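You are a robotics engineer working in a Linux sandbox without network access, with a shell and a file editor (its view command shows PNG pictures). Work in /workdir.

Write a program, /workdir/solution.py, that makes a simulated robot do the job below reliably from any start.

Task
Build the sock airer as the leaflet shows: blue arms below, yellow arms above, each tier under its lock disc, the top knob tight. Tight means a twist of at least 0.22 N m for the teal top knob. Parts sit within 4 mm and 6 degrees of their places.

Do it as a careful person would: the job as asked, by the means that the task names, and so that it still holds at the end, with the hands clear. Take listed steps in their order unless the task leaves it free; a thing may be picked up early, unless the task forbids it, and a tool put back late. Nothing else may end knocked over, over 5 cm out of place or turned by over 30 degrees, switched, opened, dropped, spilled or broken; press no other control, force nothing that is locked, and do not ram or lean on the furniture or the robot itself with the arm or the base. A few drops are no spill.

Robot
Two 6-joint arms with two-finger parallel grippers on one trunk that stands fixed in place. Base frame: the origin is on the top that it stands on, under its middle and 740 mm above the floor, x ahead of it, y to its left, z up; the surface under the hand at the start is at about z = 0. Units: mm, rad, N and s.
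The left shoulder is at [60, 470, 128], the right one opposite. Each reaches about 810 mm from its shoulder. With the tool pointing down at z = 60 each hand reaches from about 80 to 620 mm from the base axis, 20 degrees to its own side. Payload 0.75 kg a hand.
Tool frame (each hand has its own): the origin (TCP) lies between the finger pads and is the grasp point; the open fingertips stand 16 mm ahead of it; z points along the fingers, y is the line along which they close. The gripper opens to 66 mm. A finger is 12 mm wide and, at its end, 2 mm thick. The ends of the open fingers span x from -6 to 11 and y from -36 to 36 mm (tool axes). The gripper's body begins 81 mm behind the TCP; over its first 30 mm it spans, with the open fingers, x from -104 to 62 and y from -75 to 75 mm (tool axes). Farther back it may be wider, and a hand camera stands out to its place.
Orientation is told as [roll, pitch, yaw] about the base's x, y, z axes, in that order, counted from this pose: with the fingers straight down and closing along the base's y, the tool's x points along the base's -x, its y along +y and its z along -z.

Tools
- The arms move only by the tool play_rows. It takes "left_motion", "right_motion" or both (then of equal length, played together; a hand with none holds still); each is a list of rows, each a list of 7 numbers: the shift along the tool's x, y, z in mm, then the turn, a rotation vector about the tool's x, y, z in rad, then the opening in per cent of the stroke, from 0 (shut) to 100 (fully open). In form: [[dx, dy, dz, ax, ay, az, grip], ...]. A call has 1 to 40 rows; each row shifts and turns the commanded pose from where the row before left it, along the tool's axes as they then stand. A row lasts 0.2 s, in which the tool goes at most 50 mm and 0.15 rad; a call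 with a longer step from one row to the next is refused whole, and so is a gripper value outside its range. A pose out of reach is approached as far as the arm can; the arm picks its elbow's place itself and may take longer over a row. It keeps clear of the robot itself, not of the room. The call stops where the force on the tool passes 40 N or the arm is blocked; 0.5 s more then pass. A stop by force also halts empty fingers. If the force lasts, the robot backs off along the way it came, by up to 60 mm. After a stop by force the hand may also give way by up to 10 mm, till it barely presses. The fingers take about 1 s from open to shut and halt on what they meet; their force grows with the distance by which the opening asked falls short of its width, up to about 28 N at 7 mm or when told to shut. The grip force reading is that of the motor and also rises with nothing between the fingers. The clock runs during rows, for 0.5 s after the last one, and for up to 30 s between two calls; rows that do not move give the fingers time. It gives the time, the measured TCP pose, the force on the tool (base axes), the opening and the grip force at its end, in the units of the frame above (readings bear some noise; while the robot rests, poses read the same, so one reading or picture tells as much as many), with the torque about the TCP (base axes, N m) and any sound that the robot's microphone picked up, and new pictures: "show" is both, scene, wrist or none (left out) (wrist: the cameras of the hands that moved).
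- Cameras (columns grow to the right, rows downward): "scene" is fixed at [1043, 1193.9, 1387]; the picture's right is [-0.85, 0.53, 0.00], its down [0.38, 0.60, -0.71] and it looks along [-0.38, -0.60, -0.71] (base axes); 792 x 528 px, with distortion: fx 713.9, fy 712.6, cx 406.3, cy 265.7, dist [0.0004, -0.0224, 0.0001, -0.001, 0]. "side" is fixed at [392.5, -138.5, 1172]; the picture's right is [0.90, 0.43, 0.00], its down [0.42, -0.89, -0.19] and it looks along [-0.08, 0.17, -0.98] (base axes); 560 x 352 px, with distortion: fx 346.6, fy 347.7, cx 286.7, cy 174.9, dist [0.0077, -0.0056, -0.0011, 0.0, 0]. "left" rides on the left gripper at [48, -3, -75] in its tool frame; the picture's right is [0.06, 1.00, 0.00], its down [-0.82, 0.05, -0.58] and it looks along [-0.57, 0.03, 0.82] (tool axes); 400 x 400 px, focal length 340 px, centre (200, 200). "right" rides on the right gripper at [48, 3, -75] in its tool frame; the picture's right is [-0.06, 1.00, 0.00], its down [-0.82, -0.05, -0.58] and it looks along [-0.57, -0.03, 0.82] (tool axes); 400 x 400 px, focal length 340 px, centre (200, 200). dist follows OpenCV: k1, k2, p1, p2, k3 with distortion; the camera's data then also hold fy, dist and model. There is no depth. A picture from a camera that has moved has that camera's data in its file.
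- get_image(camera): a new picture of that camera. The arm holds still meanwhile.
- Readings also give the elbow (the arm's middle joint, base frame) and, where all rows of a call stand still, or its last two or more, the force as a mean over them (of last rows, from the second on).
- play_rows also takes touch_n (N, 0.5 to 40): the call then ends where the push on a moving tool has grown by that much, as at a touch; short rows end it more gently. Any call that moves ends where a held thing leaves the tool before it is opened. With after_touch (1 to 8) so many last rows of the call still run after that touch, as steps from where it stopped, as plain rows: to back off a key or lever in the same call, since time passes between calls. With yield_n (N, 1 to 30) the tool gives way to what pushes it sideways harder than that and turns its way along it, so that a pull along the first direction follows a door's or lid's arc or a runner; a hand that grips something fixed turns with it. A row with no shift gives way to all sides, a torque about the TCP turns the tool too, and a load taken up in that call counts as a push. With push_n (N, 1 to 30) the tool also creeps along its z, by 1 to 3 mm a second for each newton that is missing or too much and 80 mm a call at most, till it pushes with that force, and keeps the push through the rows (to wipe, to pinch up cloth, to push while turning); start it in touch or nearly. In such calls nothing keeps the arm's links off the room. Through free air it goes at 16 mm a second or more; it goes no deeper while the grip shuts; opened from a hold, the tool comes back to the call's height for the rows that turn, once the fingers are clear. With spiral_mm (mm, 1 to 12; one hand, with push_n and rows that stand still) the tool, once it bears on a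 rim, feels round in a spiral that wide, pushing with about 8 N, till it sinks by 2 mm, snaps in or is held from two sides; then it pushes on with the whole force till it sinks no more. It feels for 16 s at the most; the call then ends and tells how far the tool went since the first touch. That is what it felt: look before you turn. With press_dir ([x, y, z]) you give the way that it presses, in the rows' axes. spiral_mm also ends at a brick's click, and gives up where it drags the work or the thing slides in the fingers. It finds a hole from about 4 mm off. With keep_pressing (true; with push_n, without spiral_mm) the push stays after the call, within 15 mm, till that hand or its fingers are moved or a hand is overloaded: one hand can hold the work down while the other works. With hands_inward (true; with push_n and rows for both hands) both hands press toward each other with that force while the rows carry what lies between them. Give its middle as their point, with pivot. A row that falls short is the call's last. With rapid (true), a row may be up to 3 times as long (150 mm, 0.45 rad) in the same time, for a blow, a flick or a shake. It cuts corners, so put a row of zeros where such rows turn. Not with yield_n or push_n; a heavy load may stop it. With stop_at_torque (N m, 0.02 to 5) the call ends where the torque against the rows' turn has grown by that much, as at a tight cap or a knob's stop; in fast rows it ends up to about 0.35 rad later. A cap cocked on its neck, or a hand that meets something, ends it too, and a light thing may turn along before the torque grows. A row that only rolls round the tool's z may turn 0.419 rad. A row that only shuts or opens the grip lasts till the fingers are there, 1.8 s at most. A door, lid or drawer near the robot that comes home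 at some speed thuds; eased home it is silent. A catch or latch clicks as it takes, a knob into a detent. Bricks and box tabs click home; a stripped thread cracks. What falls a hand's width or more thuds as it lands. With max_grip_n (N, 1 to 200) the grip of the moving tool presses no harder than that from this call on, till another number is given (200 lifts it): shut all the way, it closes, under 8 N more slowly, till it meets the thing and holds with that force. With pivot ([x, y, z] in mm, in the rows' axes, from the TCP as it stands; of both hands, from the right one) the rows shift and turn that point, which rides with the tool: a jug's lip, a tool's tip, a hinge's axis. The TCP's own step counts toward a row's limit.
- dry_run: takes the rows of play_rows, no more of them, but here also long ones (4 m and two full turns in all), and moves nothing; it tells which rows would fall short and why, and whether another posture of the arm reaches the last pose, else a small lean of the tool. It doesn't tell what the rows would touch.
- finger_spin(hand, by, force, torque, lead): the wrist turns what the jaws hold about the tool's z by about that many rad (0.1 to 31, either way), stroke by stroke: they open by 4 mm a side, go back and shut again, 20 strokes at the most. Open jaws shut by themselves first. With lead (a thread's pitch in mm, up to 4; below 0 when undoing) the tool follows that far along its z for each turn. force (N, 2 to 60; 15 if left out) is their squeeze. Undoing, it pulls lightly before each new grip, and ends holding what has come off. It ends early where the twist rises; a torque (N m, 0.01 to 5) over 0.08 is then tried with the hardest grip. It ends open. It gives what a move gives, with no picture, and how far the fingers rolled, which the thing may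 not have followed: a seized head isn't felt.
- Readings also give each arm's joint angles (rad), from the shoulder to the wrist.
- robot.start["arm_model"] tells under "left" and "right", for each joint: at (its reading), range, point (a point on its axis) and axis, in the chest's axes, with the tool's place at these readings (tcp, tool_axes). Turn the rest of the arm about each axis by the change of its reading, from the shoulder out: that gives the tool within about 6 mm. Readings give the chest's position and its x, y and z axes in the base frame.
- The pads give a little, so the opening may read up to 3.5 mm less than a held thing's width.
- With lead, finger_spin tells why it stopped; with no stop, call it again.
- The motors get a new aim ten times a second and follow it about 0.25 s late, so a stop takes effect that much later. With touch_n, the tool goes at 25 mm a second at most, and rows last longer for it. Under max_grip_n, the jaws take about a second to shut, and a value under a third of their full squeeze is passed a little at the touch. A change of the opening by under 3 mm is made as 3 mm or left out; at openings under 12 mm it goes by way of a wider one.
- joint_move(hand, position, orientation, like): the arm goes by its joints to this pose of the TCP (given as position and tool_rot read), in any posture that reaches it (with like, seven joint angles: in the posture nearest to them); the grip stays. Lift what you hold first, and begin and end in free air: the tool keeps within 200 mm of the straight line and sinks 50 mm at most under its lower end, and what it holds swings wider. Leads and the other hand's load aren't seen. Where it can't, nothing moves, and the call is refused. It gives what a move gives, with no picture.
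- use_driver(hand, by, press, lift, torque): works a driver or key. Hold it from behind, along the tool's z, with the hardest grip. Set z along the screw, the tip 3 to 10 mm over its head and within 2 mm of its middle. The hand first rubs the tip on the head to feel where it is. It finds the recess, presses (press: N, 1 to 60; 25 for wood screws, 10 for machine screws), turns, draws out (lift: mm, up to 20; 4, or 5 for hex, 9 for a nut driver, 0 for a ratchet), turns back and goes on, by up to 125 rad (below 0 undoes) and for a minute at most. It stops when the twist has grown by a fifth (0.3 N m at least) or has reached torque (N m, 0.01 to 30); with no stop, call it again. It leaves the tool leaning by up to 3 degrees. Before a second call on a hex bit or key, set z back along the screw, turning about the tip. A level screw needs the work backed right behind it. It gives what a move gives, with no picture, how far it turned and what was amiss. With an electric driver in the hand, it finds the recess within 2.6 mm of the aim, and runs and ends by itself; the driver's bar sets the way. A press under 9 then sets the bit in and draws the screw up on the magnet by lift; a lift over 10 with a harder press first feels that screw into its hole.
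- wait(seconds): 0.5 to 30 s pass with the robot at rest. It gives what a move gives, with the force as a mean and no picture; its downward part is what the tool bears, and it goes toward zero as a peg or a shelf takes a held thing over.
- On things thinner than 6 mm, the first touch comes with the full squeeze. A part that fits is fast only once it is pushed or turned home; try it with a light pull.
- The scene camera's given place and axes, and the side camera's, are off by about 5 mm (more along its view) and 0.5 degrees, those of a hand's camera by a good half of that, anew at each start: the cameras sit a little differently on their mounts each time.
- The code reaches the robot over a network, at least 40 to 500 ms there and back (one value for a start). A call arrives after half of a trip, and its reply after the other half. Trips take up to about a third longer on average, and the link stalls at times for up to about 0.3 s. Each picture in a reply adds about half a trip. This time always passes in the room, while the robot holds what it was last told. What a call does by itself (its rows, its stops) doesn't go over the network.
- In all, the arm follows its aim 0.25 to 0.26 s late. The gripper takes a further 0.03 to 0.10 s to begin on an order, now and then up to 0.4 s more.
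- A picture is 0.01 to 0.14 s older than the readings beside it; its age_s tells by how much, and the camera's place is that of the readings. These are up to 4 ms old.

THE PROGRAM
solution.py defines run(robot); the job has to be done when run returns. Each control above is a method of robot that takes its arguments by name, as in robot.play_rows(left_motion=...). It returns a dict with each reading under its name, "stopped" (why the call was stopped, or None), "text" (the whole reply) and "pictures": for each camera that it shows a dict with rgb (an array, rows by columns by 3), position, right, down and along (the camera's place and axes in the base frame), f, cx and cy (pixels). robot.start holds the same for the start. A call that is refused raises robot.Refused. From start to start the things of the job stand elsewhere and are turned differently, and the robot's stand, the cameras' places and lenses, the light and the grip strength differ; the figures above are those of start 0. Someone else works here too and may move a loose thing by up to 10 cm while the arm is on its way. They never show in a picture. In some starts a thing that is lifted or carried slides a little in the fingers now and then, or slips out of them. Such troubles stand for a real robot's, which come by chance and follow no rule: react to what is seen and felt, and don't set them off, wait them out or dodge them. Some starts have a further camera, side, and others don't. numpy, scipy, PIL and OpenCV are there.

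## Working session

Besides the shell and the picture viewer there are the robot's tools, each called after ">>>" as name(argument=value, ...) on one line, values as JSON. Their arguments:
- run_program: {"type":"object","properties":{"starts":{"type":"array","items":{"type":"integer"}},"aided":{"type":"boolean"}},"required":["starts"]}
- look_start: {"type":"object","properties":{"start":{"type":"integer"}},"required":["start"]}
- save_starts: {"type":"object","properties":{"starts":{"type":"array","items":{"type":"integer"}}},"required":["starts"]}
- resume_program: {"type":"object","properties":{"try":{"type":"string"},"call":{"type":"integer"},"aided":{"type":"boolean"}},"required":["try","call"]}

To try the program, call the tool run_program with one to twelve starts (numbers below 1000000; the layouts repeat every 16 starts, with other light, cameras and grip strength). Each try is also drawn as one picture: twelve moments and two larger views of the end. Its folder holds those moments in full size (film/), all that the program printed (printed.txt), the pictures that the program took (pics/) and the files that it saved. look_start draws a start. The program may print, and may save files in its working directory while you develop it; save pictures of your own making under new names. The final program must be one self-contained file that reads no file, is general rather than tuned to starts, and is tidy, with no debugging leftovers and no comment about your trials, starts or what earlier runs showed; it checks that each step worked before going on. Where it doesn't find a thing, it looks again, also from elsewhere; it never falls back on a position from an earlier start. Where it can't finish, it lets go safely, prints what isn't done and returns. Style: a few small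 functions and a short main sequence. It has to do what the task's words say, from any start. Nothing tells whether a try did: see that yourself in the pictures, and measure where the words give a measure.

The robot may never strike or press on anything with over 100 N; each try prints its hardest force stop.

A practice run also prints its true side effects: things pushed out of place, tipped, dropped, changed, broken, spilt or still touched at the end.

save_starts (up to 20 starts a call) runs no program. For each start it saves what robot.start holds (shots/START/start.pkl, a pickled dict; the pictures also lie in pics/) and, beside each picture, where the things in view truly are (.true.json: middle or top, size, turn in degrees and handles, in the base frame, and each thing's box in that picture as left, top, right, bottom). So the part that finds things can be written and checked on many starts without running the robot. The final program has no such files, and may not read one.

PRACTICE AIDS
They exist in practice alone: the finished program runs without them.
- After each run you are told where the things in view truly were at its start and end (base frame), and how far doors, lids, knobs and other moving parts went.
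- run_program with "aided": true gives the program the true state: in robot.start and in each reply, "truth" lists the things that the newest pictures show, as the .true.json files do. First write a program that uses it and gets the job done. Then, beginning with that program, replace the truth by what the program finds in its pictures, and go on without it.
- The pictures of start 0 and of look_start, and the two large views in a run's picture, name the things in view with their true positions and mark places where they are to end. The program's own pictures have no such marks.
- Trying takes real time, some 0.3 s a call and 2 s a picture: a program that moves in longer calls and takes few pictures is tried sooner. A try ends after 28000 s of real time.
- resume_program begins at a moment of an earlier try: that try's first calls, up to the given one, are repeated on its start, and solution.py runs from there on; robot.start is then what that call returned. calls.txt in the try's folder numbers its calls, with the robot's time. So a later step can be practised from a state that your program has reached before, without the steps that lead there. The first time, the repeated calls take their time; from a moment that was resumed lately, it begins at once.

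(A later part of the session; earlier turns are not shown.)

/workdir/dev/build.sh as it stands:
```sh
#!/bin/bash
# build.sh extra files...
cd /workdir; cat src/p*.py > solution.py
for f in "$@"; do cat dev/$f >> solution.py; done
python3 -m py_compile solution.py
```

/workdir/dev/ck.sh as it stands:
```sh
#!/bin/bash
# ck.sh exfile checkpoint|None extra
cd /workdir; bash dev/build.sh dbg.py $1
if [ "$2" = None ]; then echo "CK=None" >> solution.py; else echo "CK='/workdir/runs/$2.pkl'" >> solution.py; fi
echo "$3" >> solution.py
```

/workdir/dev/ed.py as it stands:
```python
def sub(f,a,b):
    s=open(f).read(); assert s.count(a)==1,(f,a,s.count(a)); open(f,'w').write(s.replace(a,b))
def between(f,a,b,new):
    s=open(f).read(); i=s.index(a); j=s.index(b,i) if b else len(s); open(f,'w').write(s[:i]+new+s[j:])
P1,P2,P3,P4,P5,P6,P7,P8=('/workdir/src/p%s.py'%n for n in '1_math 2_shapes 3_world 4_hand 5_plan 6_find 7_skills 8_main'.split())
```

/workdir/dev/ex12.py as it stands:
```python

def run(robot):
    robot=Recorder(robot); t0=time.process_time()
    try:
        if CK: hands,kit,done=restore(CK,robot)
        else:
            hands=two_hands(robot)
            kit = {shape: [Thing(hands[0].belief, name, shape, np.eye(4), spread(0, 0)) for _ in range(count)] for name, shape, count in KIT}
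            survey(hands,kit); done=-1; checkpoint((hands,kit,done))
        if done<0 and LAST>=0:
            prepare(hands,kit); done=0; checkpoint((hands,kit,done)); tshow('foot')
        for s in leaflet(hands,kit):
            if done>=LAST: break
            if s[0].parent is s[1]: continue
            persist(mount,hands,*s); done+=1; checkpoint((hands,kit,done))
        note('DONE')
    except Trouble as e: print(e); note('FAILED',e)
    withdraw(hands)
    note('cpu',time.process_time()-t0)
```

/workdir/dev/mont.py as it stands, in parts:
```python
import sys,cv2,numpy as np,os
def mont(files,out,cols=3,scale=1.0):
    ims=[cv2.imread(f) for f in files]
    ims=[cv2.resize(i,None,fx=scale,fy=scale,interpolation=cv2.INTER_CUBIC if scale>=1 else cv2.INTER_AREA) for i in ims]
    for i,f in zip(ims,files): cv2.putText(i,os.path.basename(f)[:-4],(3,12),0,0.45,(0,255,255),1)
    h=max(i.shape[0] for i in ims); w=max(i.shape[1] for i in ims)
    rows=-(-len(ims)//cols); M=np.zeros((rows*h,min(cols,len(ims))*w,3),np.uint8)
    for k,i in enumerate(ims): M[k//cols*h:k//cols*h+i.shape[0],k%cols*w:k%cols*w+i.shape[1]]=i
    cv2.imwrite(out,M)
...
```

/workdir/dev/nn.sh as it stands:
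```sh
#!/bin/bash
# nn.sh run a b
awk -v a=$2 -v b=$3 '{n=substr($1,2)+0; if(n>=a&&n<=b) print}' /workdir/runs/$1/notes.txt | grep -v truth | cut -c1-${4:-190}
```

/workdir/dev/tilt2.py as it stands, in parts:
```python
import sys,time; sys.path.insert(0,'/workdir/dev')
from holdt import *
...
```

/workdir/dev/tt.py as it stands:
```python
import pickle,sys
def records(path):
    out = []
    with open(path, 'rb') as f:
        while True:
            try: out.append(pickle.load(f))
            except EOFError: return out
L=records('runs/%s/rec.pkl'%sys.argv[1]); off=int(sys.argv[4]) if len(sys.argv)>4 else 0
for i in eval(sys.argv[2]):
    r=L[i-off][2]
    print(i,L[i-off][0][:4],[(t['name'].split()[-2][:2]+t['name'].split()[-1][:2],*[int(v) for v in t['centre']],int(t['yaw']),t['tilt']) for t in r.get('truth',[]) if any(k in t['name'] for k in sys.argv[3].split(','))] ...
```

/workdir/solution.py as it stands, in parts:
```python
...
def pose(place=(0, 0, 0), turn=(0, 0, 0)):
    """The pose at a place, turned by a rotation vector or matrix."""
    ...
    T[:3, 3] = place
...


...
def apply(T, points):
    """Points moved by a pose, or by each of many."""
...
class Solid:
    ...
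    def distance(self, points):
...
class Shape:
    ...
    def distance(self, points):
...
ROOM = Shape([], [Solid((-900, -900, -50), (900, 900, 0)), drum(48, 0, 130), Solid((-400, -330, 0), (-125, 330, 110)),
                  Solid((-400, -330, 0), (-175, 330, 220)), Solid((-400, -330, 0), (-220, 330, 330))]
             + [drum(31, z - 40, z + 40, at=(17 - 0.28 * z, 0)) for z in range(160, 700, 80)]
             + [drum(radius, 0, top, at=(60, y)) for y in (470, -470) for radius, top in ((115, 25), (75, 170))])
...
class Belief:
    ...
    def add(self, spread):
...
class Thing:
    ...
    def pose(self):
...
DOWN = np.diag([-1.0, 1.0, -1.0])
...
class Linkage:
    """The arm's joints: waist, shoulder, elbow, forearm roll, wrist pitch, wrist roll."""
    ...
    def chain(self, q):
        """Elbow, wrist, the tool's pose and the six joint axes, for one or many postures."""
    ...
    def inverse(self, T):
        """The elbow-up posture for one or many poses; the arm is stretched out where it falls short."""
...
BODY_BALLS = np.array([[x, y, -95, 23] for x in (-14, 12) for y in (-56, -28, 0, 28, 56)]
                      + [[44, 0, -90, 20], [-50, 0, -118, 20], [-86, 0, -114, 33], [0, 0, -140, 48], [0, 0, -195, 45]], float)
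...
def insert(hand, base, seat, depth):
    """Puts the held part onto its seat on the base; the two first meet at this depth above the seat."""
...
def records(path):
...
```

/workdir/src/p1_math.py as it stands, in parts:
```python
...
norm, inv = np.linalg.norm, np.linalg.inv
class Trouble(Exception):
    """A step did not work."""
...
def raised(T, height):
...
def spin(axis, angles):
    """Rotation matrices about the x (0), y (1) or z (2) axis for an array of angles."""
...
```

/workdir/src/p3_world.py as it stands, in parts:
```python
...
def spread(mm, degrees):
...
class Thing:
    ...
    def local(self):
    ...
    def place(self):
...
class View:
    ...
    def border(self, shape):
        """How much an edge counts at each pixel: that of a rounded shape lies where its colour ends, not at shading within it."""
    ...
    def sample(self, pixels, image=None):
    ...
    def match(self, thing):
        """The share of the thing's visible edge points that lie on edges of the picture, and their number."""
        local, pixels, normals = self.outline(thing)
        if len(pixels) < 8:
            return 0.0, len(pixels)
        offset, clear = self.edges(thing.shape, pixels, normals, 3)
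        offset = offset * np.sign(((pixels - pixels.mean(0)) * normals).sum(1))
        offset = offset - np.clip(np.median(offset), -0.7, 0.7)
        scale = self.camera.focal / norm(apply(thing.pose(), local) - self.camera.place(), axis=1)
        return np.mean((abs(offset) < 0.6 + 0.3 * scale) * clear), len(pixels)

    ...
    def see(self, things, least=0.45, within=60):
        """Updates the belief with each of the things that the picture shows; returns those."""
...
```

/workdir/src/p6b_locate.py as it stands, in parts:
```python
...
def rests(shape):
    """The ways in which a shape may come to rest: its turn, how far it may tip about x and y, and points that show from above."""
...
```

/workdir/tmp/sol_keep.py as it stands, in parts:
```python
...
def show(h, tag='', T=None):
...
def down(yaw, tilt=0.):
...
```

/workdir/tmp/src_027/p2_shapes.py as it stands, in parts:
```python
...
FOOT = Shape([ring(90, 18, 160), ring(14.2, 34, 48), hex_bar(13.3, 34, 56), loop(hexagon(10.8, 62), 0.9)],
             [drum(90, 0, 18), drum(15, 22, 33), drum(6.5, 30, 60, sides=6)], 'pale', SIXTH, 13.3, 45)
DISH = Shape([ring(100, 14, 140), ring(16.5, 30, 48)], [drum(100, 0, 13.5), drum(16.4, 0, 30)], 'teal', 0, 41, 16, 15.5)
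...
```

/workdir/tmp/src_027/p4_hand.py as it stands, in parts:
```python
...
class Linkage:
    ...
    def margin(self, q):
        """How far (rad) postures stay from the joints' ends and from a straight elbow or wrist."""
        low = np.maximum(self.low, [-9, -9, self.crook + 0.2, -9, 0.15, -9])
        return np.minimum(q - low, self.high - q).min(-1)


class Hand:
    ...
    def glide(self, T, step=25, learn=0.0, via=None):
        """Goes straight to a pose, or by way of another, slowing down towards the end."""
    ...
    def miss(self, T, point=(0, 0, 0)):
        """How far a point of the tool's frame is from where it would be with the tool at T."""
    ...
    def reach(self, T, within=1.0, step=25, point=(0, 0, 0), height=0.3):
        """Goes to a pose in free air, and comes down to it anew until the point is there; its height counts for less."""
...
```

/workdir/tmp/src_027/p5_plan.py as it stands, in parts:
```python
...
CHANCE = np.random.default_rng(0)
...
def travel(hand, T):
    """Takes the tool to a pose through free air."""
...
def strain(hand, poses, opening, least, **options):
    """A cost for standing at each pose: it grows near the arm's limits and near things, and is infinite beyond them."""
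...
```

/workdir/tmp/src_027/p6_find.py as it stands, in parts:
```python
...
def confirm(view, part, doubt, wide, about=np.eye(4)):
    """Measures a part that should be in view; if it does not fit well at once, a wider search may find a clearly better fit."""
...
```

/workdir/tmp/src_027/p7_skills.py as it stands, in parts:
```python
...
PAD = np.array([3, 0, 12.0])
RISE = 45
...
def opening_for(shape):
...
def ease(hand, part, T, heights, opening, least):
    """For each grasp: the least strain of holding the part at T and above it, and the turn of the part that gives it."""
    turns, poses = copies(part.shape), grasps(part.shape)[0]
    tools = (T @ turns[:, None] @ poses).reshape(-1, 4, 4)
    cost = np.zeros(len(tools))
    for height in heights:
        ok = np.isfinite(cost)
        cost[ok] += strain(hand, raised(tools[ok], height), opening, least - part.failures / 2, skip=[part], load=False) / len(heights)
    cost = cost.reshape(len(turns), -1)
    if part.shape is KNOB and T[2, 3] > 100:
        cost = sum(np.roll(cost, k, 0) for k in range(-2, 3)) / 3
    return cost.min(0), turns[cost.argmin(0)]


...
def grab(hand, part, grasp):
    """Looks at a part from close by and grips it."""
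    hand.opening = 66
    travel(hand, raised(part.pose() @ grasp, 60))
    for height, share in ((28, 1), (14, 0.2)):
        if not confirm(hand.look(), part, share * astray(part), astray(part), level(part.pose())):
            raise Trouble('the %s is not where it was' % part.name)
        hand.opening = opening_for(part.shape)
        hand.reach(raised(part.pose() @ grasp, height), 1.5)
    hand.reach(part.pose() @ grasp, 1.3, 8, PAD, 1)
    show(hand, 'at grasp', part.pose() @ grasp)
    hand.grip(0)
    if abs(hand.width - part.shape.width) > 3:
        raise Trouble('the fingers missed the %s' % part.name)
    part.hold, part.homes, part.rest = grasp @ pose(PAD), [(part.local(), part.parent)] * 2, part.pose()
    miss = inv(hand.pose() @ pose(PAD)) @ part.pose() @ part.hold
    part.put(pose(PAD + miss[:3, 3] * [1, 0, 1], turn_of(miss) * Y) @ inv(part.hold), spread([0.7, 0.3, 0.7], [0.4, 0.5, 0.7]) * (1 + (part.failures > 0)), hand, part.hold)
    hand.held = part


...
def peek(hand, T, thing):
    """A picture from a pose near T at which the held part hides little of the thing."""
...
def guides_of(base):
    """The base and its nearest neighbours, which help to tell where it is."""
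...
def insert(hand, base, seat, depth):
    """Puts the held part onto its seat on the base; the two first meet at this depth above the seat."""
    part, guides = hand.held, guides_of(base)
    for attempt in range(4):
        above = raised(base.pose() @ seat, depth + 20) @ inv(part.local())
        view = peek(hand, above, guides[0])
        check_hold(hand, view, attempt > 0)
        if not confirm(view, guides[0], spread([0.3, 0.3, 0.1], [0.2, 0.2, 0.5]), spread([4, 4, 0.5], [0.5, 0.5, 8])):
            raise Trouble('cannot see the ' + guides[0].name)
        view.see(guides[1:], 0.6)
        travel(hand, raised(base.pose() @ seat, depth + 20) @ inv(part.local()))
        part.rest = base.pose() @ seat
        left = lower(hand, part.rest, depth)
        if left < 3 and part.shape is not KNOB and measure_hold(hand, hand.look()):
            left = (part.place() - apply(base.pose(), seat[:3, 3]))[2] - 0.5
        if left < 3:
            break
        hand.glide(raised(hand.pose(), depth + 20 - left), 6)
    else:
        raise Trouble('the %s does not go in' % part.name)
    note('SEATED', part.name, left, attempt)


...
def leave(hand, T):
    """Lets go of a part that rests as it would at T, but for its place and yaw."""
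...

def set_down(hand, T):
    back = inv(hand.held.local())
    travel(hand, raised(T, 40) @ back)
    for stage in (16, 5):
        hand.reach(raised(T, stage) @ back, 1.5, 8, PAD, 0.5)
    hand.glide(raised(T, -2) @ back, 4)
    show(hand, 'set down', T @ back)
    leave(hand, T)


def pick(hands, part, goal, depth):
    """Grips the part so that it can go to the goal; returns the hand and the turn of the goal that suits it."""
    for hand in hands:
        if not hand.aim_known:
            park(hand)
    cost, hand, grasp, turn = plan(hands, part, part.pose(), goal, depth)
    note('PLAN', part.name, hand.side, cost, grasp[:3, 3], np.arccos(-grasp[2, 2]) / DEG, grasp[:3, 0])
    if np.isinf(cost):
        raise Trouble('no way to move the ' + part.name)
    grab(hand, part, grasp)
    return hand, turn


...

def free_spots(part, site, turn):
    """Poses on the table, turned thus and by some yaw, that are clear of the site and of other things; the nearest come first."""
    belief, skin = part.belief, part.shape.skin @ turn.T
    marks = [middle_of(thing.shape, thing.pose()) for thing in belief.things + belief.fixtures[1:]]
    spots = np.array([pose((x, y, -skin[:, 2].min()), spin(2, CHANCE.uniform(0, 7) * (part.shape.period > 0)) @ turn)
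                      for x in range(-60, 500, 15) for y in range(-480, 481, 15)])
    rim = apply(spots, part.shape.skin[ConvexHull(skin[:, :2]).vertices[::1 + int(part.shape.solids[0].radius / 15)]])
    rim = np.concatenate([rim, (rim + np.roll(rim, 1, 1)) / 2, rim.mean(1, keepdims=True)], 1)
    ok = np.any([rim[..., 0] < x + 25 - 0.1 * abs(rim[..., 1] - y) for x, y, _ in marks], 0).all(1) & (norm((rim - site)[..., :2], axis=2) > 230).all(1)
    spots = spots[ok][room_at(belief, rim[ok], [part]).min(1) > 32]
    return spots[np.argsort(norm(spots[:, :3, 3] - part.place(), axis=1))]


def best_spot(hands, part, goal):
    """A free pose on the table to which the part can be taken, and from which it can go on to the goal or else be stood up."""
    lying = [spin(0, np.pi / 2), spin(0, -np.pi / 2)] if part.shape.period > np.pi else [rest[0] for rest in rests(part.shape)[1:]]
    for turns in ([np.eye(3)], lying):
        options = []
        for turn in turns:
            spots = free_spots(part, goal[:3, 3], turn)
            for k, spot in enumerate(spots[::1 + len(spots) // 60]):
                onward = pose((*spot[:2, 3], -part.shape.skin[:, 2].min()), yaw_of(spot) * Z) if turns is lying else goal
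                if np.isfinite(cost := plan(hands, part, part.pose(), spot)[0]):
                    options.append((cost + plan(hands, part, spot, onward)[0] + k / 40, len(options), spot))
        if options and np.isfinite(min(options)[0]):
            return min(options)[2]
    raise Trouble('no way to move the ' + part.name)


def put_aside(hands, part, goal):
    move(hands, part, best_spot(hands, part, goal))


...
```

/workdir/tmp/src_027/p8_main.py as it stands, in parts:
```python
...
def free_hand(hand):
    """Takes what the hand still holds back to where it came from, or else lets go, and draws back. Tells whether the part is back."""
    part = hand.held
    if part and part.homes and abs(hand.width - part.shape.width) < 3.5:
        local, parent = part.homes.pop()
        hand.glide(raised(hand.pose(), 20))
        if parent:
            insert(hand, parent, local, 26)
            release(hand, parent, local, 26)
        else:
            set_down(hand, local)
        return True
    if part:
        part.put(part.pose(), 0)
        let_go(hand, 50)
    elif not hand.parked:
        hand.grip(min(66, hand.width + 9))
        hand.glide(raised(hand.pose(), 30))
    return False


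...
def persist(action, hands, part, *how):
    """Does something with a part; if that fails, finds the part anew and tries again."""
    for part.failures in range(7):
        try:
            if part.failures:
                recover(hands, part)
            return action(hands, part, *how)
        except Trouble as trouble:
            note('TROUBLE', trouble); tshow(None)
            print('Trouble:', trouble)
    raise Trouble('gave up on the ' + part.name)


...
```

```bash
cd /workdir; python3 dev/mont.py 4 0.45 runs/028_start32/v0{353,356,370,374,376,378,391,393}_right.jpg; python3 dev/tt.py 028_start32 "[352,360,362,367,369,370,382,395,396,398]" "blue" 2>&1 | cut -c1-420
```

```text
352 play [('blar', 416, -187, 76, 83, 0), ('blar', 96, 14, 158, -153, 2), ('blar', 242, 7, 158, -33, 2), ('blar', 100, 98, 155, 147, 3), ('blar', 246, 91, 155, 27, 3), ('blar', 175, 137, 154, 87, 3)]
360 play [('blar', 417, -189, 51, 83, 0), ('blar', 96, 14, 158, -153, 2), ('blar', 242, 7, 158, -33, 2), ('blar', 100, 98, 155, 147, 3), ('blar', 246, 91, 155, 27, 3), ('blar', 175, 137, 154, 87, 3)]
362 play [('blar', 423, -188, 60, 82, 16), ('blar', 96, 14, 158, -153, 2), ('blar', 242, 7, 158, -33, 2), ('blar', 100, 98, 155, 147, 3), ('blar', 246, 91, 155, 27, 3), ('blar', 175, 137, 154, 87, 3)]
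367 play [('blar', 417, -188, 66, 83, 33), ('blar', 96, 14, 158, -153, 2), ('blar', 242, 7, 158, -33, 2), ('blar', 100, 98, 155, 147, 3), ('blar', 246, 91, 155, 27, 3), ('blar', 175, 137, 154, 87, 3)]
369 play [('blar', 546, -362, -730, -10, 85), ('blar', 96, 14, 158, -153, 2), ('blar', 242, 7, 158, -33, 2), ('blar', 100, 98, 155, 147, 3), ('blar', 246, 91, 155, 27, 3), ('blar', 175, 137, 154, 87, 3)]
370 get_ [('blar', 545, -364, -735, -10, 89), ('blar', 96, 14, 158, -153, 2), ('blar', 242, 7, 158, -33, 2), ('blar', 100, 98, 155, 147, 3), ('blar', 246, 91, 155, 27, 3), ('blar', 175, 137, 154, 87, 3)]
382 get_ [('blar', 545, -364, -735, -10, 89), ('blar', 96, 14, 158, -153, 2), ('blar', 242, 7, 158, -33, 2), ('blar', 100, 98, 155, 147, 3), ('blar', 246, 91, 155, 27, 3), ('blar', 175, 137, 154, 87, 3)]
395 play [('blar', 545, -364, -735, -10, 89), ('blar', 96, 14, 158, -153, 2), ('blar', 242, 7, 158, -33, 2), ('blar', 100, 98, 155, 147, 3), ('blar', 246, 91, 155, 27, 3), ('blar', 175, 137, 154, 87, 3)]
396 play [('blar', 545, -364, -735, -10, 89), ('blar', 96, 14, 158, -153, 2), ('blar', 242, 7, 158, -33, 2), ('blar', 100, 98, 155, 147, 3), ('blar', 246, 91, 155, 27, 3), ('blar', 175, 137, 154, 87, 3)]
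398 play [('blar', 545, -364, -735, -10, 89), ('blar', 96, 14, 158, -153, 2), ('blar', 242, 7, 158, -33, 2), ('blar', 100, 98, 155, 147, 3), ('blar', 246, 91, 155, 27, 3), ('blar', 175, 137, 154, 87, 3)]
```

View /workdir/tmp/a.png

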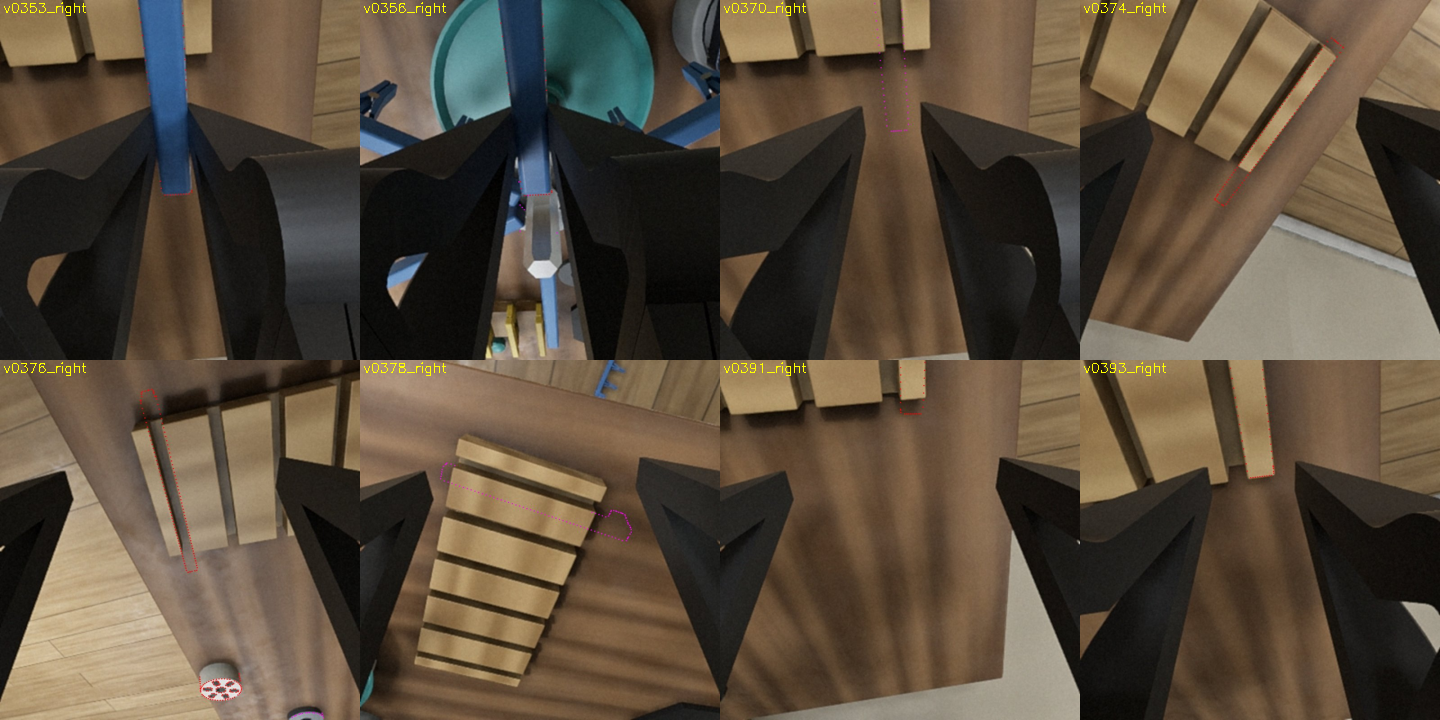

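```bash
cd /workdir; (OMP_NUM_THREADS=1 OPENBLAS_NUM_THREADS=1 python3 dev/snap.py 028_start35 781 > tmp/s35.txt 2>&1 &) ; (OMP_NUM_THREADS=1 OPENBLAS_NUM_THREADS=1 python3 dev/snap.py 028_start41 609 > tmp/s41.txt 2>&1 &); bash dev/nn.sh 028_start35 727 752 160; echo; bash dev/nn.sh 028_start39 550 556 160 | grep PLAN; bash dev/nn.sh 028_start39 678 723 130 | grep -v -E '>>|reach'; grep -h "peek" runs/028_*/notes.txt | awk '{print int($NF*10)/10}' | sort | uniq -c
```

```text
[727] see left lock disc(0.72,84,0.9mm,0.2d) yellow arm(0.93,29,0.6mm,0.2d)
[727] see left !yellow arm(0.25,86,0.0mm,0.0d)
[727] see left !yellow arm(0.25,86,0.0mm,0.0d)
[727] FOUND [299.09 252.92  41.27] 7.097343796568348
[729] see left hub(0.78,103,1.7mm,0.4d) yellow arm(0.92,37,1.6mm,0.4d) yellow arm(0.93,32,2.2mm,0.8d) yellow arm(0.96,57,2.0mm,0.5d) blue arm(0.89,64,0.8mm,1.1d
[733] see right knob(0.93,30,1.1mm,0.5d) hub(0.90,95,0.8mm,0.5d) yellow arm(0.81,69,1.3mm,0.6d) yellow arm(1.00,48,1.0mm,0.5d) yellow arm(1.00,30,1.0mm,0.5d) ye
[733] PLAN yellow arm left 1.3289519954121154 [26.01 -0.   11.76] 40.00000000000001 [-0.77  0.    0.64]
[736] see left yellow arm(0.61,110,3.1mm,5.9d)
[736] see left yellow arm(0.62,116,3.1mm,5.9d)
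[737]       reach 0 1.5 [-0.14  0.06 -0.29]
[738] see left !yellow arm(0.51,118,0.0mm,0.0d)
[738] see left yellow arm(0.55,118,6.5mm,1.4d)
[739]       reach 0 1.5 [ 0.24 -0.09  0.31]
[740]       reach 0 1.3 [-0.43 -0.88 -0.29]
[740] at grasp left t 1794.2 [295.21 268.64  54.55] err [-0.36 -0.9  -0.25] [ 0.24  0.04 -0.39] F [0.  0.3 1.2] T [ 0.06  0.08 -0.09] w 26.4
[742] lifted left t 1798.2 [294.75 268.58  98.99]  F [ 1.3 -1.4 -3.2] T [-0.06 -0.1   0.09] w 9.2
[743] see left yellow arm(0.71,66,0.1mm,0.2d)
[743] see left yellow arm(0.85,64,8.5mm,18.8d)
[743] HOLD yellow arm [ 1.83 -0.18  5.57] [  0.01 -18.81  -0.5 ]
[743] TROUBLE no place to look from
[746]       reach 0 1.5 [-0.55 -1.02 -0.4 ]
[747]       reach 0 1.5 [-0.26 -2.11  0.06]
[748]       reach 1 1.5 [ 0.36  0.82 -0.08]
[749] set down left t 1812.0 [293.74 275.25  52.54] err [-0.03 -1.17 -0.68] [ 0.19 -0.05 -0.28] F [ 0.  -1.1  5.8] T [0.17 0.01 0.  ] w 8.8
[752] see left !yellow arm(0.19,71,0.0mm,0.0d)
[752] see left !yellow arm(0.23,59,0.0mm,0.0d)
[752] TROUBLE the yellow arm is not where it was put

[552] PLAN yellow arm left 1.4701133537932942 [ 7.4   0.   13.39] 29.99999999999999 [ 0.87 -0.    0.5 ]
[678] see left knob(0.99,42,2.4mm,0.6d) yellow arm(0.81,91,1.4mm,0.6d) !yellow arm(0.40,40,1.7mm,0.6d) pole holder(0.99,41,1.3mm,0
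[678] see left yellow arm(0.90,81,0.4mm,0.2d)
[678] FOUND [186.23 381.02  50.79] 0.6413772243551308
[680] see left lock disc(0.88,26,0.4mm,0.2d) yellow arm(0.90,40,1.0mm,0.2d) pole holder(1.00,76,1.0mm,0.2d) hub(0.69,116,0.9mm,0.3
[684] see right knob(1.00,23,1.3mm,0.1d) lock disc(0.86,64,1.2mm,0.1d) yellow arm(0.97,66,1.0mm,0.2d) yellow arm(0.88,51,1.4mm,0.1
[684] PLAN yellow arm left 2.0271716843214516 [12.6   0.   16.39] 29.99999999999999 [-0.87  0.   -0.5 ]
[687] see left yellow arm(1.00,82,0.8mm,0.2d)
[690] see left yellow arm(1.00,110,2.2mm,0.5d)
[697] at grasp left t 1713.3 [191.49 391.38  77.5 ] err [ 0.78 -0.23 10.24] [ 0.54 -0.07 -0.16] F [-0.1  0.5  0.7] T [0.1  0.1  0.
[699] lifted left t 1717.2 [194.05 388.88 135.45]  F [ 1.   0.3 -1.7] T [-0.09 -0.05 -0.07] w 8.6
[700] see left yellow arm(1.00,104,0.4mm,0.5d)
[700] HOLD yellow arm [-0.29  0.14  0.31] [-0.32  0.3   0.16]
[700] peek [30. 50.  0.] 0.4642857142857143
[703] see left yellow arm(0.87,103,0.6mm,0.4d)
[703] HOLD yellow arm [-0.18  0.02 -0.44] [ 0.12  0.37 -0.12]
[703] see left
[703] see left
[703] TROUBLE cannot see the hub
[720] set down left t 1774.5 [191.71 391.05  78.27] err [ 0.84 -0.61  1.14] [ 0.3  -0.11 -0.2 ] F [-5.3 -6.  19.6] T [0.3  0.05 0.
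[723] see left !yellow arm(0.28,82,0.0mm,0.0d)
[723] see left !yellow arm(0.51,78,0.0mm,0.0d)
[723] TROUBLE the yellow arm is not where it was put
      2 0.2
      1 0.3
      2 0.4
      4 0.5
      4 0.6
      1 0.7
     15 0.8
     27 0.9
    165 1
```

```bash
cd /workdir; cat dev/body.py; for s in 27 33 34 38; do echo "== $s"; grep -E "TROUBLE|GONE|FOUND|FAILED|>>" runs/028_start$s/notes.txt | cut -c1-150; done
```

```text
import sys; sys.path.insert(0,'/workdir')
from solution import *
import glob,types
for d in sorted(glob.glob('runs/02[46]_*')):
    if not any('robot' in l and 'body' in l for l in open(d+'/notes.txt')): continue
    L=records(d+'/rec.pkl'); start=L[0][2]
    for i,(n,kw,r) in enumerate(L):
        if isinstance(r,dict) and "robot's body" in r.get('text',''):
            side='left' if 'left_motion' in kw else 'right'
            k=Linkage(start,side)
            T=pose(r[side+'_position'], Rotation.from_euler('xyz', r[side+'_tool_rot']).as_matrix() @ DOWN)
            q=k.inverse(T); e,w,T,_=k.chain(q)
            balls=np.vstack([(FINGER_BALLS+[0,33,0,0])*[1,s,1,1] for s in (1,-1)]+[BODY_BALLS])
            P=np.vstack([apply(T,balls[:,:3]),np.linspace(e,w,6)[:-1]]); R=np.r_[balls[:,3],np.full(5,42)]
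            D=np.array([s.distance(P)-R for s in ROOM.solids]); a,b=np.unravel_index(D.argmin(),D.shape)
            t=r['text']; j=t.index('out of reach')
            print(d[5:],i,side,len(kw[side+'_motion']),T[:3,3].round(),'q',q.round(2),'clear %.0f solid %d ball %d'%(D.min(),a,b),P[b].round(),t[j+48:j+56],t[t.index('short by'):][:16])
== 27
[58] TROUBLE the fingers missed the lock disc
[60] GONE lock disc [277.07 189.96   0.  ]
[67] FOUND [275.73 189.87  -0.32] 0.255357625900026
[69] TROUBLE the lock disc is not where it was
[71] GONE lock disc [275.73 189.87  -0.32]
[91] FOUND [194.77 165.58   0.17] 0.11155720332887861
[100] TROUBLE no free way for the left hand
[165] TROUBLE the foot is not where it was put
[167] GONE foot [167.53  50.6    0.  ]
[169] FOUND [153.16  46.82  -0.  ] 0.002113264489127919
[511]    >> ['stopped in row 5 (left hand): the held thing left the tool; the commanded pose is now the measured one']
[511] TROUBLE the hub has slipped out
[513] GONE hub [413.03 191.14  37.78]
[520] FOUND [408.65 187.47   0.14] 0.05614597291123106
[896]    >> ['stopped in row 10 (left hand): the torque grew by the amount asked; the commanded pose is now the measured one']
[912]    >> ['stopped in row 4 (left hand): the torque grew by the amount asked; the commanded pose is now the measured one']
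[928]    >> ['stopped in row 3 (left hand): the torque grew by the amount asked; the commanded pose is now the measured one']
[941]    >> ['left hand out of reach, approached as far as the arm can: row 8 (row 8: joint 5 at its end (1 is at the shoulder); short by 5.0 mm and 0
== 33
[181] TROUBLE lost hold of the hub
[194]    >> ['stopped in row 1 (left hand): the force on the tool passed its limit at 40 N (the readings are from after the stop); the commanded pose 
[406] TROUBLE cannot see the hub
[427] TROUBLE cannot see the hub
[892]    >> ['stopped in row 12 (left hand): the torque grew by the amount asked; the commanded pose is now the measured one']
[908]    >> ['stopped in row 4 (left hand): the torque grew by the amount asked; the commanded pose is now the measured one']
[924]    >> ['stopped in row 5 (left hand): the torque grew by the amount asked; the commanded pose is now the measured one']
[940]    >> ['stopped in row 9 (left hand): the torque grew by the amount asked; the commanded pose is now the measured one']
[956]    >> ['stopped in row 4 (left hand): the torque grew by the amount asked; the commanded pose is now the measured one']
[972]    >> ['stopped in row 7 (left hand): the torque grew by the amount asked; the commanded pose is now the measured one']
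[988]    >> ['stopped in row 4 (left hand): the torque grew by the amount asked; the commanded pose is now the measured one']
[1004]    >> ['stopped in row 4 (left hand): the torque grew by the amount asked; the commanded pose is now the measured one']
[1020]    >> ['stopped in row 5 (left hand): the torque grew by the amount asked; the commanded pose is now the measured one']
[1036]    >> ['stopped in row 4 (left hand): the torque grew by the amount asked; the commanded pose is now the measured one']
[1052]    >> ['stopped in row 8 (left hand): the torque grew by the amount asked; the commanded pose is now the measured one']
== 34
[149]    >> ['stopped in row 7 (right hand): the held thing left the tool; the commanded pose is now the measured one']
[149] TROUBLE the hub has slipped out
[151] GONE hub [ 453.79 -127.38   44.98]
[157] FOUND [ 465.29 -129.19    0.64] 0.22608663183022204
[295] TROUBLE the blue arm has not stayed on its seat
[297] GONE blue arm [160.05  23.63 173.75]
[305] FOUND [160.75  25.04 175.34] 3.5754494377974453
[820]    >> ['stopped in row 4 (left hand): the torque grew by the amount asked; the commanded pose is now the measured one']
== 38
[58]    >> ['stopped in row 7 (right hand): the held thing left the tool; the commanded pose is now the measured one']
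[58] TROUBLE the hub has slipped out
[60] GONE hub [ 343.5  -107.66   47.03]
[66] FOUND [ 337.89 -112.01    0.43] 0.45528279026032087
[492] TROUBLE the hub is not where it was
[494] GONE hub [ 359.52 -134.5     0.  ]
[514] FOUND [372.9  -64.9    1.84] 0.12604972378272702
[772] TROUBLE no free way for the left hand
[774] GONE knob [-59.24 134.95   0.01]
[782] FOUND [-58.72 134.84   1.11] 2.3360366100597605
[871]    >> ['stopped in row 8 (left hand): the torque grew by the amount asked; the commanded pose is now the measured one']
[887]    >> ['stopped in row 5 (left hand): the torque grew by the amount asked; the commanded pose is now the measured one']
[903]    >> ['stopped in row 3 (left hand): the torque grew by the amount asked; the commanded pose is now the measured one']
[917]    >> ['left hand out of reach, approached as far as the arm can: row 2 (row 2: joint 5 at its end (1 is at the shoulder); short by 4.0 mm and 0
```

```bash
cd /workdir; bash dev/nn.sh 028_start33 178 200 150 | grep -v reach; bash dev/nn.sh 028_start33 400 440 130 | grep -E "peek|TROUBLE|PLAN|set down|see left$|see right$"; bash dev/nn.sh 028_start33 892 1070 130 | grep -E "stroke|wring|eased" | awk '/stroke/{print; n=0; next} {n++; if(n%4==0) print}' | cut -c1-150 | tail -42; sed -i "s/runs\/02\[46\]_\*/runs\/028_*/" dev/body.py; python3 dev/body.py | awk '!s[$1 $3 $5]++' | cut -c1-200
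```

```text
[181] see left !hub(0.27,135,0.0mm,0.0d)
[181] see left !hub(0.54,141,0.0mm,0.0d)
[181] HOLD hub [ 0. -0. -0.] [-0. -0.  0.]
[181] TROUBLE lost hold of the hub
[193] set down left t 575.8 [388.15 111.93  31.18] err [ 1.02 -2.68  8.23] [-0.94 -0.81  0.16] F [-8.3  7.2 28.9] T [-0.02  0.32 -0.04] w 56.9
[194]    >> ['stopped in row 1 (left hand): the force on the tool passed its limit at 40 N (the readings are from after the stop); the commanded pose 
[196] see left hub(0.91,151,0.6mm,3.0d)
[198] PLAN hub left 0.1729819324230507 [ 1.79  6.69 22.25] 19.999999999999993 [-0.24 -0.91  0.34]
[200] see left hub(0.89,150,0.2mm,0.2d)
[403] peek [ 30. -10.   0.] 0.2976190476190476
[406] see right
[406] see right
[406] TROUBLE cannot see the hub
[412] set down right t 1057.5 [ 410.96 -366.28   65.82] err [-0.08 -0.45 -0.  ] [-0.04  0.1  -0.09] F [-0.9 -0.4  6.8] T [0.03 0.1
[415] PLAN blue arm right 1.2186744784355523 [13.   0.  16.5] 0.0 [ 1. -0.  0.]
[424] peek [ 30. -10.   0.] 0.2857142857142857
[427] see right
[427] see right
[427] TROUBLE cannot see the hub
[433] set down right t 1100.8 [ 410.6  -367.18   64.89] err [-0.11 -0.02 -0.19] [-0.02  0.07  0.13] F [-1.4 -0.7  8.8] T [0.09 0.2
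[896]    wring -21.334412538064054 [-0.08 -0.08  0.27] [-2.   0.9 -0.2] 32.8
[900]    wring -25.146693628533544 [-0.3  -0.14  0.3 ] [-3.   3.2  1. ] 32.8
[904]    wring -28.415524973973003 [0.1  0.08 0.23] [-2.9  6.4  0.3] 32.4
[908] stroke 2230.7104564638325 stopped in row 4 (left hand): the torque grew by the amount asked; the commanded pose is now the m
[912]    wring 22.689180713303607 [0.16 0.02 0.17] [-2.2  3.5  0.1] 32.8
[916]    wring 19.112632101257464 [0.17 0.04 0.24] [ 0.7 -2.  -0.2] 32.8
[920]    wring 15.04246440168335 [ 0.13 -0.15  0.32] [-2.   3.3  0.3] 32.8
[924] stroke 2248.2202594687806 stopped in row 5 (left hand): the torque grew by the amount asked; the commanded pose is now the m
[928]    wring 13.967645136409486 [-0.03 -0.24  0.2 ] [-1.8  3.5  0.5] 32.8
[932]    wring 9.90310824811594 [-0.26 -0.11  0.24] [-0.3 -0.7 -3.6] 32.8
[936]    wring 5.5726118264389966 [ 0.01 -0.28  0.22] [-1.5  3.5  0.8] 32.8
[940] stroke 2282.1130081946276 stopped in row 9 (left hand): the torque grew by the amount asked; the commanded pose is now the m
[944]    wring -2.0715989304644267 [-0.2  -0.2   0.22] [ 0.4 -2.1 -1.8] 30.4
[948]    wring -5.4840629054847785 [-0.16 -0.12  0.39] [-3.   2.5  2.3] 30.4
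[952]    wring -9.821048471697129 [ 0.02 -0.19  0.23] [-2.5  3.3  2. ] 30.4
[956] stroke 2290.9868331312177 stopped in row 4 (left hand): the torque grew by the amount asked; the commanded pose is now the m
[960]    wring 23.407114447028988 [-0.18 -0.25  0.25] [-1.7  2.5 -0.6] 32.0
[964]    wring 19.93434685051132 [-0.1  -0.05  0.21] [-2.6  2.6  1. ] 32.0
[968]    wring 16.094798729493924 [-0.1  -0.02  0.27] [-3.   2.7  0.9] 32.0
[972] stroke 2313.255260676752 stopped in row 7 (left hand): the torque grew by the amount asked; the commanded pose is now the me
[976]    wring 10.726212917653186 [-0.16 -0.31  0.3 ] [-1.6  1.1  1.2] 30.4
[980]    wring 6.948068486837097 [-0.14 -0.25  0.29] [-2.9  1.8  1.9] 30.4
[984]    wring 2.6119623735254485 [-0.32 -0.27  0.28] [-2.3  0.7 -0.6] 30.4
[988] stroke 2321.808297989955 stopped in row 4 (left hand): the torque grew by the amount asked; the commanded pose is now the me
[992]    wring 25.337924138309145 [-0.01 -0.18  0.12] [-1.   1.3  3.1] 32.8
[996]    wring 21.503073899838167 [ 0.   -0.14  0.19] [-0.1 -3.1  0.3] 32.8
[1000]    wring 17.529401797631795 [-0.06 -0.28  0.28] [-2.   1.3  2. ] 32.8
[1004] stroke 2331.4787885799165 stopped in row 4 (left hand): the torque grew by the amount asked; the commanded pose is now the 
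[1008]    wring 24.99805285259996 [-0.03 -0.17  0.22] [-0.8 -2.  -9.1] 31.6
[1012]    wring 20.89671255530943 [-0.14 -0.28  0.3 ] [-2.5 -1.4  0. ] 31.6
[1016]    wring 17.11336887169756 [-0.25 -0.31  0.32] [-1.9  0.5  0.5] 31.6
[1020] stroke 2339.3879488304106 stopped in row 5 (left hand): the torque grew by the amount asked; the commanded pose is now the 
[1024]    wring 26.490551287686877 [-0.05 -0.2   0.17] [ 0.7 -3.1  0.7] 30.4
[1028]    wring 23.270905246849004 [-0.1  -0.33  0.31] [-1.7  0.9  2.4] 30.4
[1032]    wring 19.39232776149408 [ 0.07 -0.26  0.29] [-2.1  1.5  3.9] 30.4
[1036] stroke 2346.3382370991353 stopped in row 4 (left hand): the torque grew by the amount asked; the commanded pose is now the 
[1040]    wring 27.8588278098393 [ 0.08 -0.05  0.05] [-1.5  1.2  4.3] 30.4
[1044]    wring 24.761817550580936 [-0.16 -0.2   0.26] [ 0.2 -0.4 -1.1] 30.4
[1048]    wring 20.6162600059114 [-0.02 -0.15  0.26] [-2.2  2.7  2.8] 30.4
[1052] stroke 2372.506257900641 stopped in row 8 (left hand): the torque grew by the amount asked; the commanded pose is now the m
[1056]    wring 9.813924415863971 [-0.23 -0.23  0.25] [-1.7 -0.7 -1.8] 30.4
[1060]    wring 6.060148701734673 [-0.06 -0.29  0.34] [-2.8  2.1  3.4] 30.4
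028_start39 556 left 4 [176. 387. 101.] q [-1.05 -0.43  2.5   0.3   1.41  0.73] clear 7 solid 13 ball 19 [127. 399. 157.] row 2 (r short by 7.0 mm 
028_start39 561 left 6 [173. 385.  77.] q [-1.07 -0.36  2.55  0.31  1.32  0.67] clear 8 solid 13 ball 19 [124. 395. 132.] row 4 (r short by 4.0 mm 
028_start39 563 left 6 [177. 389.  74.] q [-1.04 -0.36  2.56  0.32  1.29  0.68] clear 8 solid 13 ball 19 [127. 399. 129.] row 1 (r short by 3.0 mm 
028_start39 586 left 3 [175. 388.  79.] q [-1.07 -0.4   2.56  0.33  1.31  0.64] clear 5 solid 13 ball 19 [124. 400. 132.] row 2 (r short by 4.0 mm 
028_start39 618 left 4 [179. 394. 101.] q [-1.05 -0.44  2.52  0.34  1.41  0.72] clear 4 solid 13 ball 19 [129. 405. 155.] row 2 (r short by 8.0 mm 
028_start39 692 left 5 [178. 392.  76.] q [-1.03 -0.37  2.56  0.32  1.3  -2.45] clear 10 solid 13 ball 24 [118. 379. 169.] row 1 (r short by 5.0 mm 
028_start41 363 right 4 [ 172. -373.   98.] q [ 0.95 -0.45  2.48 -0.18  1.35 -0.67] clear 17 solid 15 ball 9 [ 122. -383.  154.] row 3 (r short by 6.0 mm 
```

```bash
cd /workdir; cat > tmp/b2.py <<'E'
import sys; sys.path.insert(0,'/workdir')
from solution import *
import glob
rows=[]
for d in sorted(glob.glob('runs/028_*')):
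    L=records(d+'/rec.pkl'); start=L[0][2]; K={s:Linkage(start,s) for s in ('left','right')}
    for i,(n,kw,r) in enumerate(L):
        if isinstance(r,dict) and n=='play_rows':
            side='left' if 'left_motion' in kw else 'right'; k=K[side]
            T=pose(r[side+'_position'], Rotation.from_euler('xyz', r[side+'_tool_rot']).as_matrix() @ DOWN)
            q=k.inverse(T)
            if q[2]<2.25: continue
            e,w,T,_=k.chain(q)
            P=apply(T,BODY_BALLS[:,:3]); D=min((s.distance(P)-BODY_BALLS[:,3]).min() for s in ROOM.solids[-4:])
            rows.append((d[-2:],i,q[1],q[2],q[4],D,"robot's body" in r['text']))
rows.sort(key=lambda r:r[5])
seen=set()
for r in rows:
    key=(r[0],int(r[5]/6),r[6])
    if key not in seen and r[5]<45: seen.add(key); print(r[0],r[1],'q1 %.2f q2 %.2f q4 %.2f D %.0f'%r[2:6],r[6])
E
python3 tmp/b2.py; cat tmp/s35.txt tmp/s41.txt; ls tmp/snap/028_start35 tmp/snap/028_start41
```

```text
39 718 q1 -0.36 q2 2.57 q4 1.32 D 7 False
39 632 q1 -0.38 q2 2.56 q4 1.33 D 9 True
36 693 q1 -0.48 q2 2.56 q4 0.92 D 13 False
39 588 q1 -0.38 q2 2.56 q4 1.30 D 13 False
39 567 q1 -0.36 q2 2.56 q4 1.29 D 13 True
41 588 q1 -0.51 q2 2.74 q4 0.60 D 17 False
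42 617 q1 -0.50 q2 2.61 q4 0.79 D 17 False
42 619 q1 -0.46 q2 2.64 q4 0.71 D 18 False
41 585 q1 -0.60 q2 2.67 q4 0.72 D 18 False
39 709 q1 -0.40 q2 2.51 q4 1.40 D 19 False
39 655 q1 -0.43 q2 2.50 q4 1.41 D 19 True
39 616 q1 -0.46 q2 2.49 q4 1.47 D 25 False
27 669 q1 -0.45 q2 2.63 q4 0.75 D 25 False
36 696 q1 -0.53 q2 2.48 q4 1.05 D 25 False
41 368 q1 -0.34 q2 2.56 q4 1.19 D 25 False
38 723 q1 -0.47 q2 2.61 q4 0.87 D 26 False
42 613 q1 -0.59 q2 2.50 q4 0.98 D 26 False
41 388 q1 -0.33 q2 2.55 q4 1.19 D 30 False
41 363 q1 -0.45 q2 2.48 q4 1.35 D 30 True
38 719 q1 -0.53 q2 2.54 q4 1.01 D 30 False
39 686 q1 -0.48 q2 2.47 q4 1.48 D 31 False
27 663 q1 -0.57 q2 2.48 q4 1.01 D 35 False
33 238 q1 -0.56 q2 2.69 q4 0.84 D 35 False
27 320 q1 -0.38 q2 2.59 q4 0.93 D 36 False
33 234 q1 -0.62 q2 2.62 q4 0.97 D 37 False
35 525 q1 -0.53 q2 2.50 q4 1.09 D 37 False
39 670 q1 -0.45 q2 2.44 q4 1.51 D 37 False
41 389 q1 -0.43 q2 2.46 q4 1.38 D 38 False
38 724 q1 -0.55 q2 2.50 q4 1.06 D 39 False
36 688 q1 -0.54 q2 2.43 q4 1.11 D 39 False
34 396 q1 -0.58 q2 2.44 q4 1.40 D 41 False
41 361 q1 -0.49 q2 2.43 q4 1.44 D 43 False
36 498 q1 -0.58 q2 2.44 q4 1.32 D 43 False
33 267 q1 -0.46 q2 2.58 q4 0.92 D 43 False
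35 119 q1 -0.36 q2 2.58 q4 0.88 D 44 False
34 394 q1 -0.58 q2 2.43 q4 1.41 D 44 False
31 409 q1 -0.60 q2 2.45 q4 1.28 D 44 False
tmp/snap/028_start35:

tmp/snap/028_start41:
```

```bash
cd /workdir; cat > tmp/e.py <<'E'
import sys; sys.path.insert(0,'/workdir/dev')
from ed import *
sub(P4,'''        """How far (rad) postures stay from the joints' ends and from a straight elbow or wrist."""''',
'''        """How far (rad) postures stay from the joints' ends, from a straight elbow or wrist, and from folding onto the shoulder."""''')
sub(P4,"return np.minimum(q - low, self.high - q).min(-1)","return np.minimum(np.minimum(q - low, self.high - q).min(-1), 3.1 - q[..., 2] - 0.45 * q[..., 4])")
sub(P3,'''        return np.mean((abs(offset) < 0.6 + 0.3 * scale) * clear), len(pixels)''',
'''        tinted = np.mean(self.sample(pixels[:, None], self.border(thing.shape)) > 0.6)
        return np.mean((abs(offset) < 0.6 + 0.3 * scale) * clear) * min(1, 0.3 + 2 * tinted), len(pixels)''')
sub(P7,'''        if not confirm(view, guides[0], spread([0.3, 0.3, 0.1], [0.2, 0.2, 0.5]), spread([4, 4, 0.5], [0.5, 0.5, 8])):
            raise Trouble('cannot see the ' + guides[0].name)
        view.see(guides[1:], 0.6)
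''','''        seen = confirm(view, base, spread([0.3, 0.3, 0.1], [0.2, 0.2, 0.5]), spread([4, 4, 0.5], [0.5, 0.5, 8]))
        if not (view.see(guides_of(base)[1:], 0.6) or seen or base.score[1] < 20):
            raise Trouble('the %s is not where it was' % base.name)
''')
sub(P7,"    part, guides = hand.held, guides_of(base)\n","    part = hand.held\n")
sub(P7,"view = peek(hand, above, guides[0])","view = peek(hand, above, base)")
sub(P7,'''    show(hand, 'at grasp', part.pose() @ grasp)
''','''    show(hand, 'at grasp', part.pose() @ grasp)
    if norm(hand.miss(part.pose() @ grasp, PAD)) > 6:
        raise Trouble('the fingers do not get to the ' + part.name)
''')
between(P7,"def set_down(hand, T):","def pick(",'''def set_down(hand, T):
    """Lowers the held part to rest at T, or till it bears on the table."""
    back = inv(hand.held.local())
    travel(hand, raised(T, 40) @ back)
    hand.reach(raised(T, 22) @ back, 1.5, 8, PAD, 0.5)
    for stage in (14, 8, 3, -2):
        if hand.glide(aim := raised(T, stage) @ back, 4) or hand.miss(aim, PAD)[2] > 4:
            break
    show(hand, 'set down', T @ back)
    leave(hand, T)


''')
sub(P7,'''def free_spots(part, site, turn):
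    """Poses on the table, turned thus and by some yaw, that are clear of the site and of other things; the nearest come first."""''',
'''def sides(shape):
    """The turns with which a shape lies on its side."""
    return [spin(0, np.pi / 2), spin(0, -np.pi / 2)] if shape.period > np.pi else [rest[0] for rest in rests(shape)[1:]]


def free_spots(part, site, turn):
    """Poses on the table, turned thus and by some yaw, that are clear of the site and of other things; the nearest come first."""''')
sub(P7,"spin(2, CHANCE.uniform(0, 7) * (part.shape.period > 0)) @ turn)","spin(2, CHANCE.uniform(0, 7)) @ turn)")
sub(P7,'''    lying = [spin(0, np.pi / 2), spin(0, -np.pi / 2)] if part.shape.period > np.pi else [rest[0] for rest in rests(part.shape)[1:]]
    for turns in ([np.eye(3)], lying):
''','''    for turns in ([np.eye(3)], lying := sides(part.shape)):
''')
sub(P7,'''def put_aside(hands, part, goal):''','''def nearest_spot(hand):
    """A free pose on the table for what the hand holds, upright if the hold allows that."""
    part, (foot,) = hand.held, (thing for thing in hand.belief.things if thing.shape is FOOT)
    for turn in [np.eye(3)] + sides(part.shape):
        spots = free_spots(part, foot.place(), turn)
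        cost = sum(strain(hand, raised(spots, height) @ inv(part.local()), opening_for(part.shape), 3, load=False) for height in (5, RISE))
        if np.isfinite(cost).any():
            return spots[np.argmin(cost + np.linspace(0, 1, len(spots)))]
    raise Trouble('no place to put the ' + part.name)


def put_aside(hands, part, goal):''')
sub(P8,'''    """Takes what the hand still holds back to where it came from, or else lets go, and draws back. Tells whether the part is back."""''',
'''    """Puts down what the hand still holds, or else lets go, and draws back. Tells whether a part was put down."""''')
sub(P8,"            set_down(hand, local)\n","            set_down(hand, local if part.shape in (FOOT, DISH) else nearest_spot(hand))\n")
sub(P8,"for part.failures in range(7):","for part.failures in range(10):")
sub(P7,"least - part.failures / 2","least - min(part.failures, 6) / 2")
E
python3 tmp/e.py; sleep 100; cat tmp/s35.txt tmp/s41.txt; ls tmp/snap/028_start35 tmp/snap/028_start41
```

```text
tmp/snap/028_start35:
rec0327.pkl

tmp/snap/028_start41:
rec0369.pkl
rec0592.pkl
```

```bash
cd /workdir; bash dev/ck.sh ex12.py None "LAST=20"; for i in $(seq 50); do [ -s tmp/s35.txt -a -s tmp/s41.txt ] && break; sleep 8; done; cat tmp/s35.txt tmp/s41.txt; ls tmp/snap/028_start35 tmp/snap/028_start41; python3 dev/mont.py 2 0.7 runs/028_start35/v07{69,72}_*.jpg runs/028_start41/v060{5,7}_*.jpg 2>&1 | tail -1; ls runs/028_start35/v07[67]* runs/028_start41/v060*
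```

```text
Trouble: the blue arm has slipped out
Trouble: the yellow arm has slipped out
Trouble: the yellow arm has slipped out
Trouble: no place to look from
Trouble: the yellow arm is not where it was put
Trouble: no way to move the yellow arm
Trouble: no way to move the yellow arm
028_start35 <class 'SystemExit'> saved
028_start35 ended at 800
Trouble: the blue arm has slipped out
Trouble: the yellow arm has slipped out
Trouble: no way to move the yellow arm
Trouble: no way to move the yellow arm
028_start41 <class 'SystemExit'> saved
028_start41 ended at 630
tmp/snap/028_start35:
rec0327.pkl
rec0693.pkl
rec0714.pkl
rec0743.pkl
rec0752.pkl
rec0779.pkl
rec0800.pkl

tmp/snap/028_start41:
rec0369.pkl
rec0592.pkl
rec0607.pkl
rec0630.pkl
runs/028_start35/v0761_left.jpg
runs/028_start35/v0763_left.jpg
runs/028_start35/v0765_left.jpg
runs/028_start35/v0767_left.jpg
runs/028_start35/v0769_left.jpg
runs/028_start35/v0772_left.jpg
runs/028_start35/v0774_left.jpg
runs/028_start35/v0776_left.jpg
runs/028_start35/v0779_right.jpg
runs/028_start41/v0600_left.jpg
runs/028_start41/v0603_left.jpg
runs/028_start41/v0605_left.jpg
runs/028_start41/v0607_left.jpg
```

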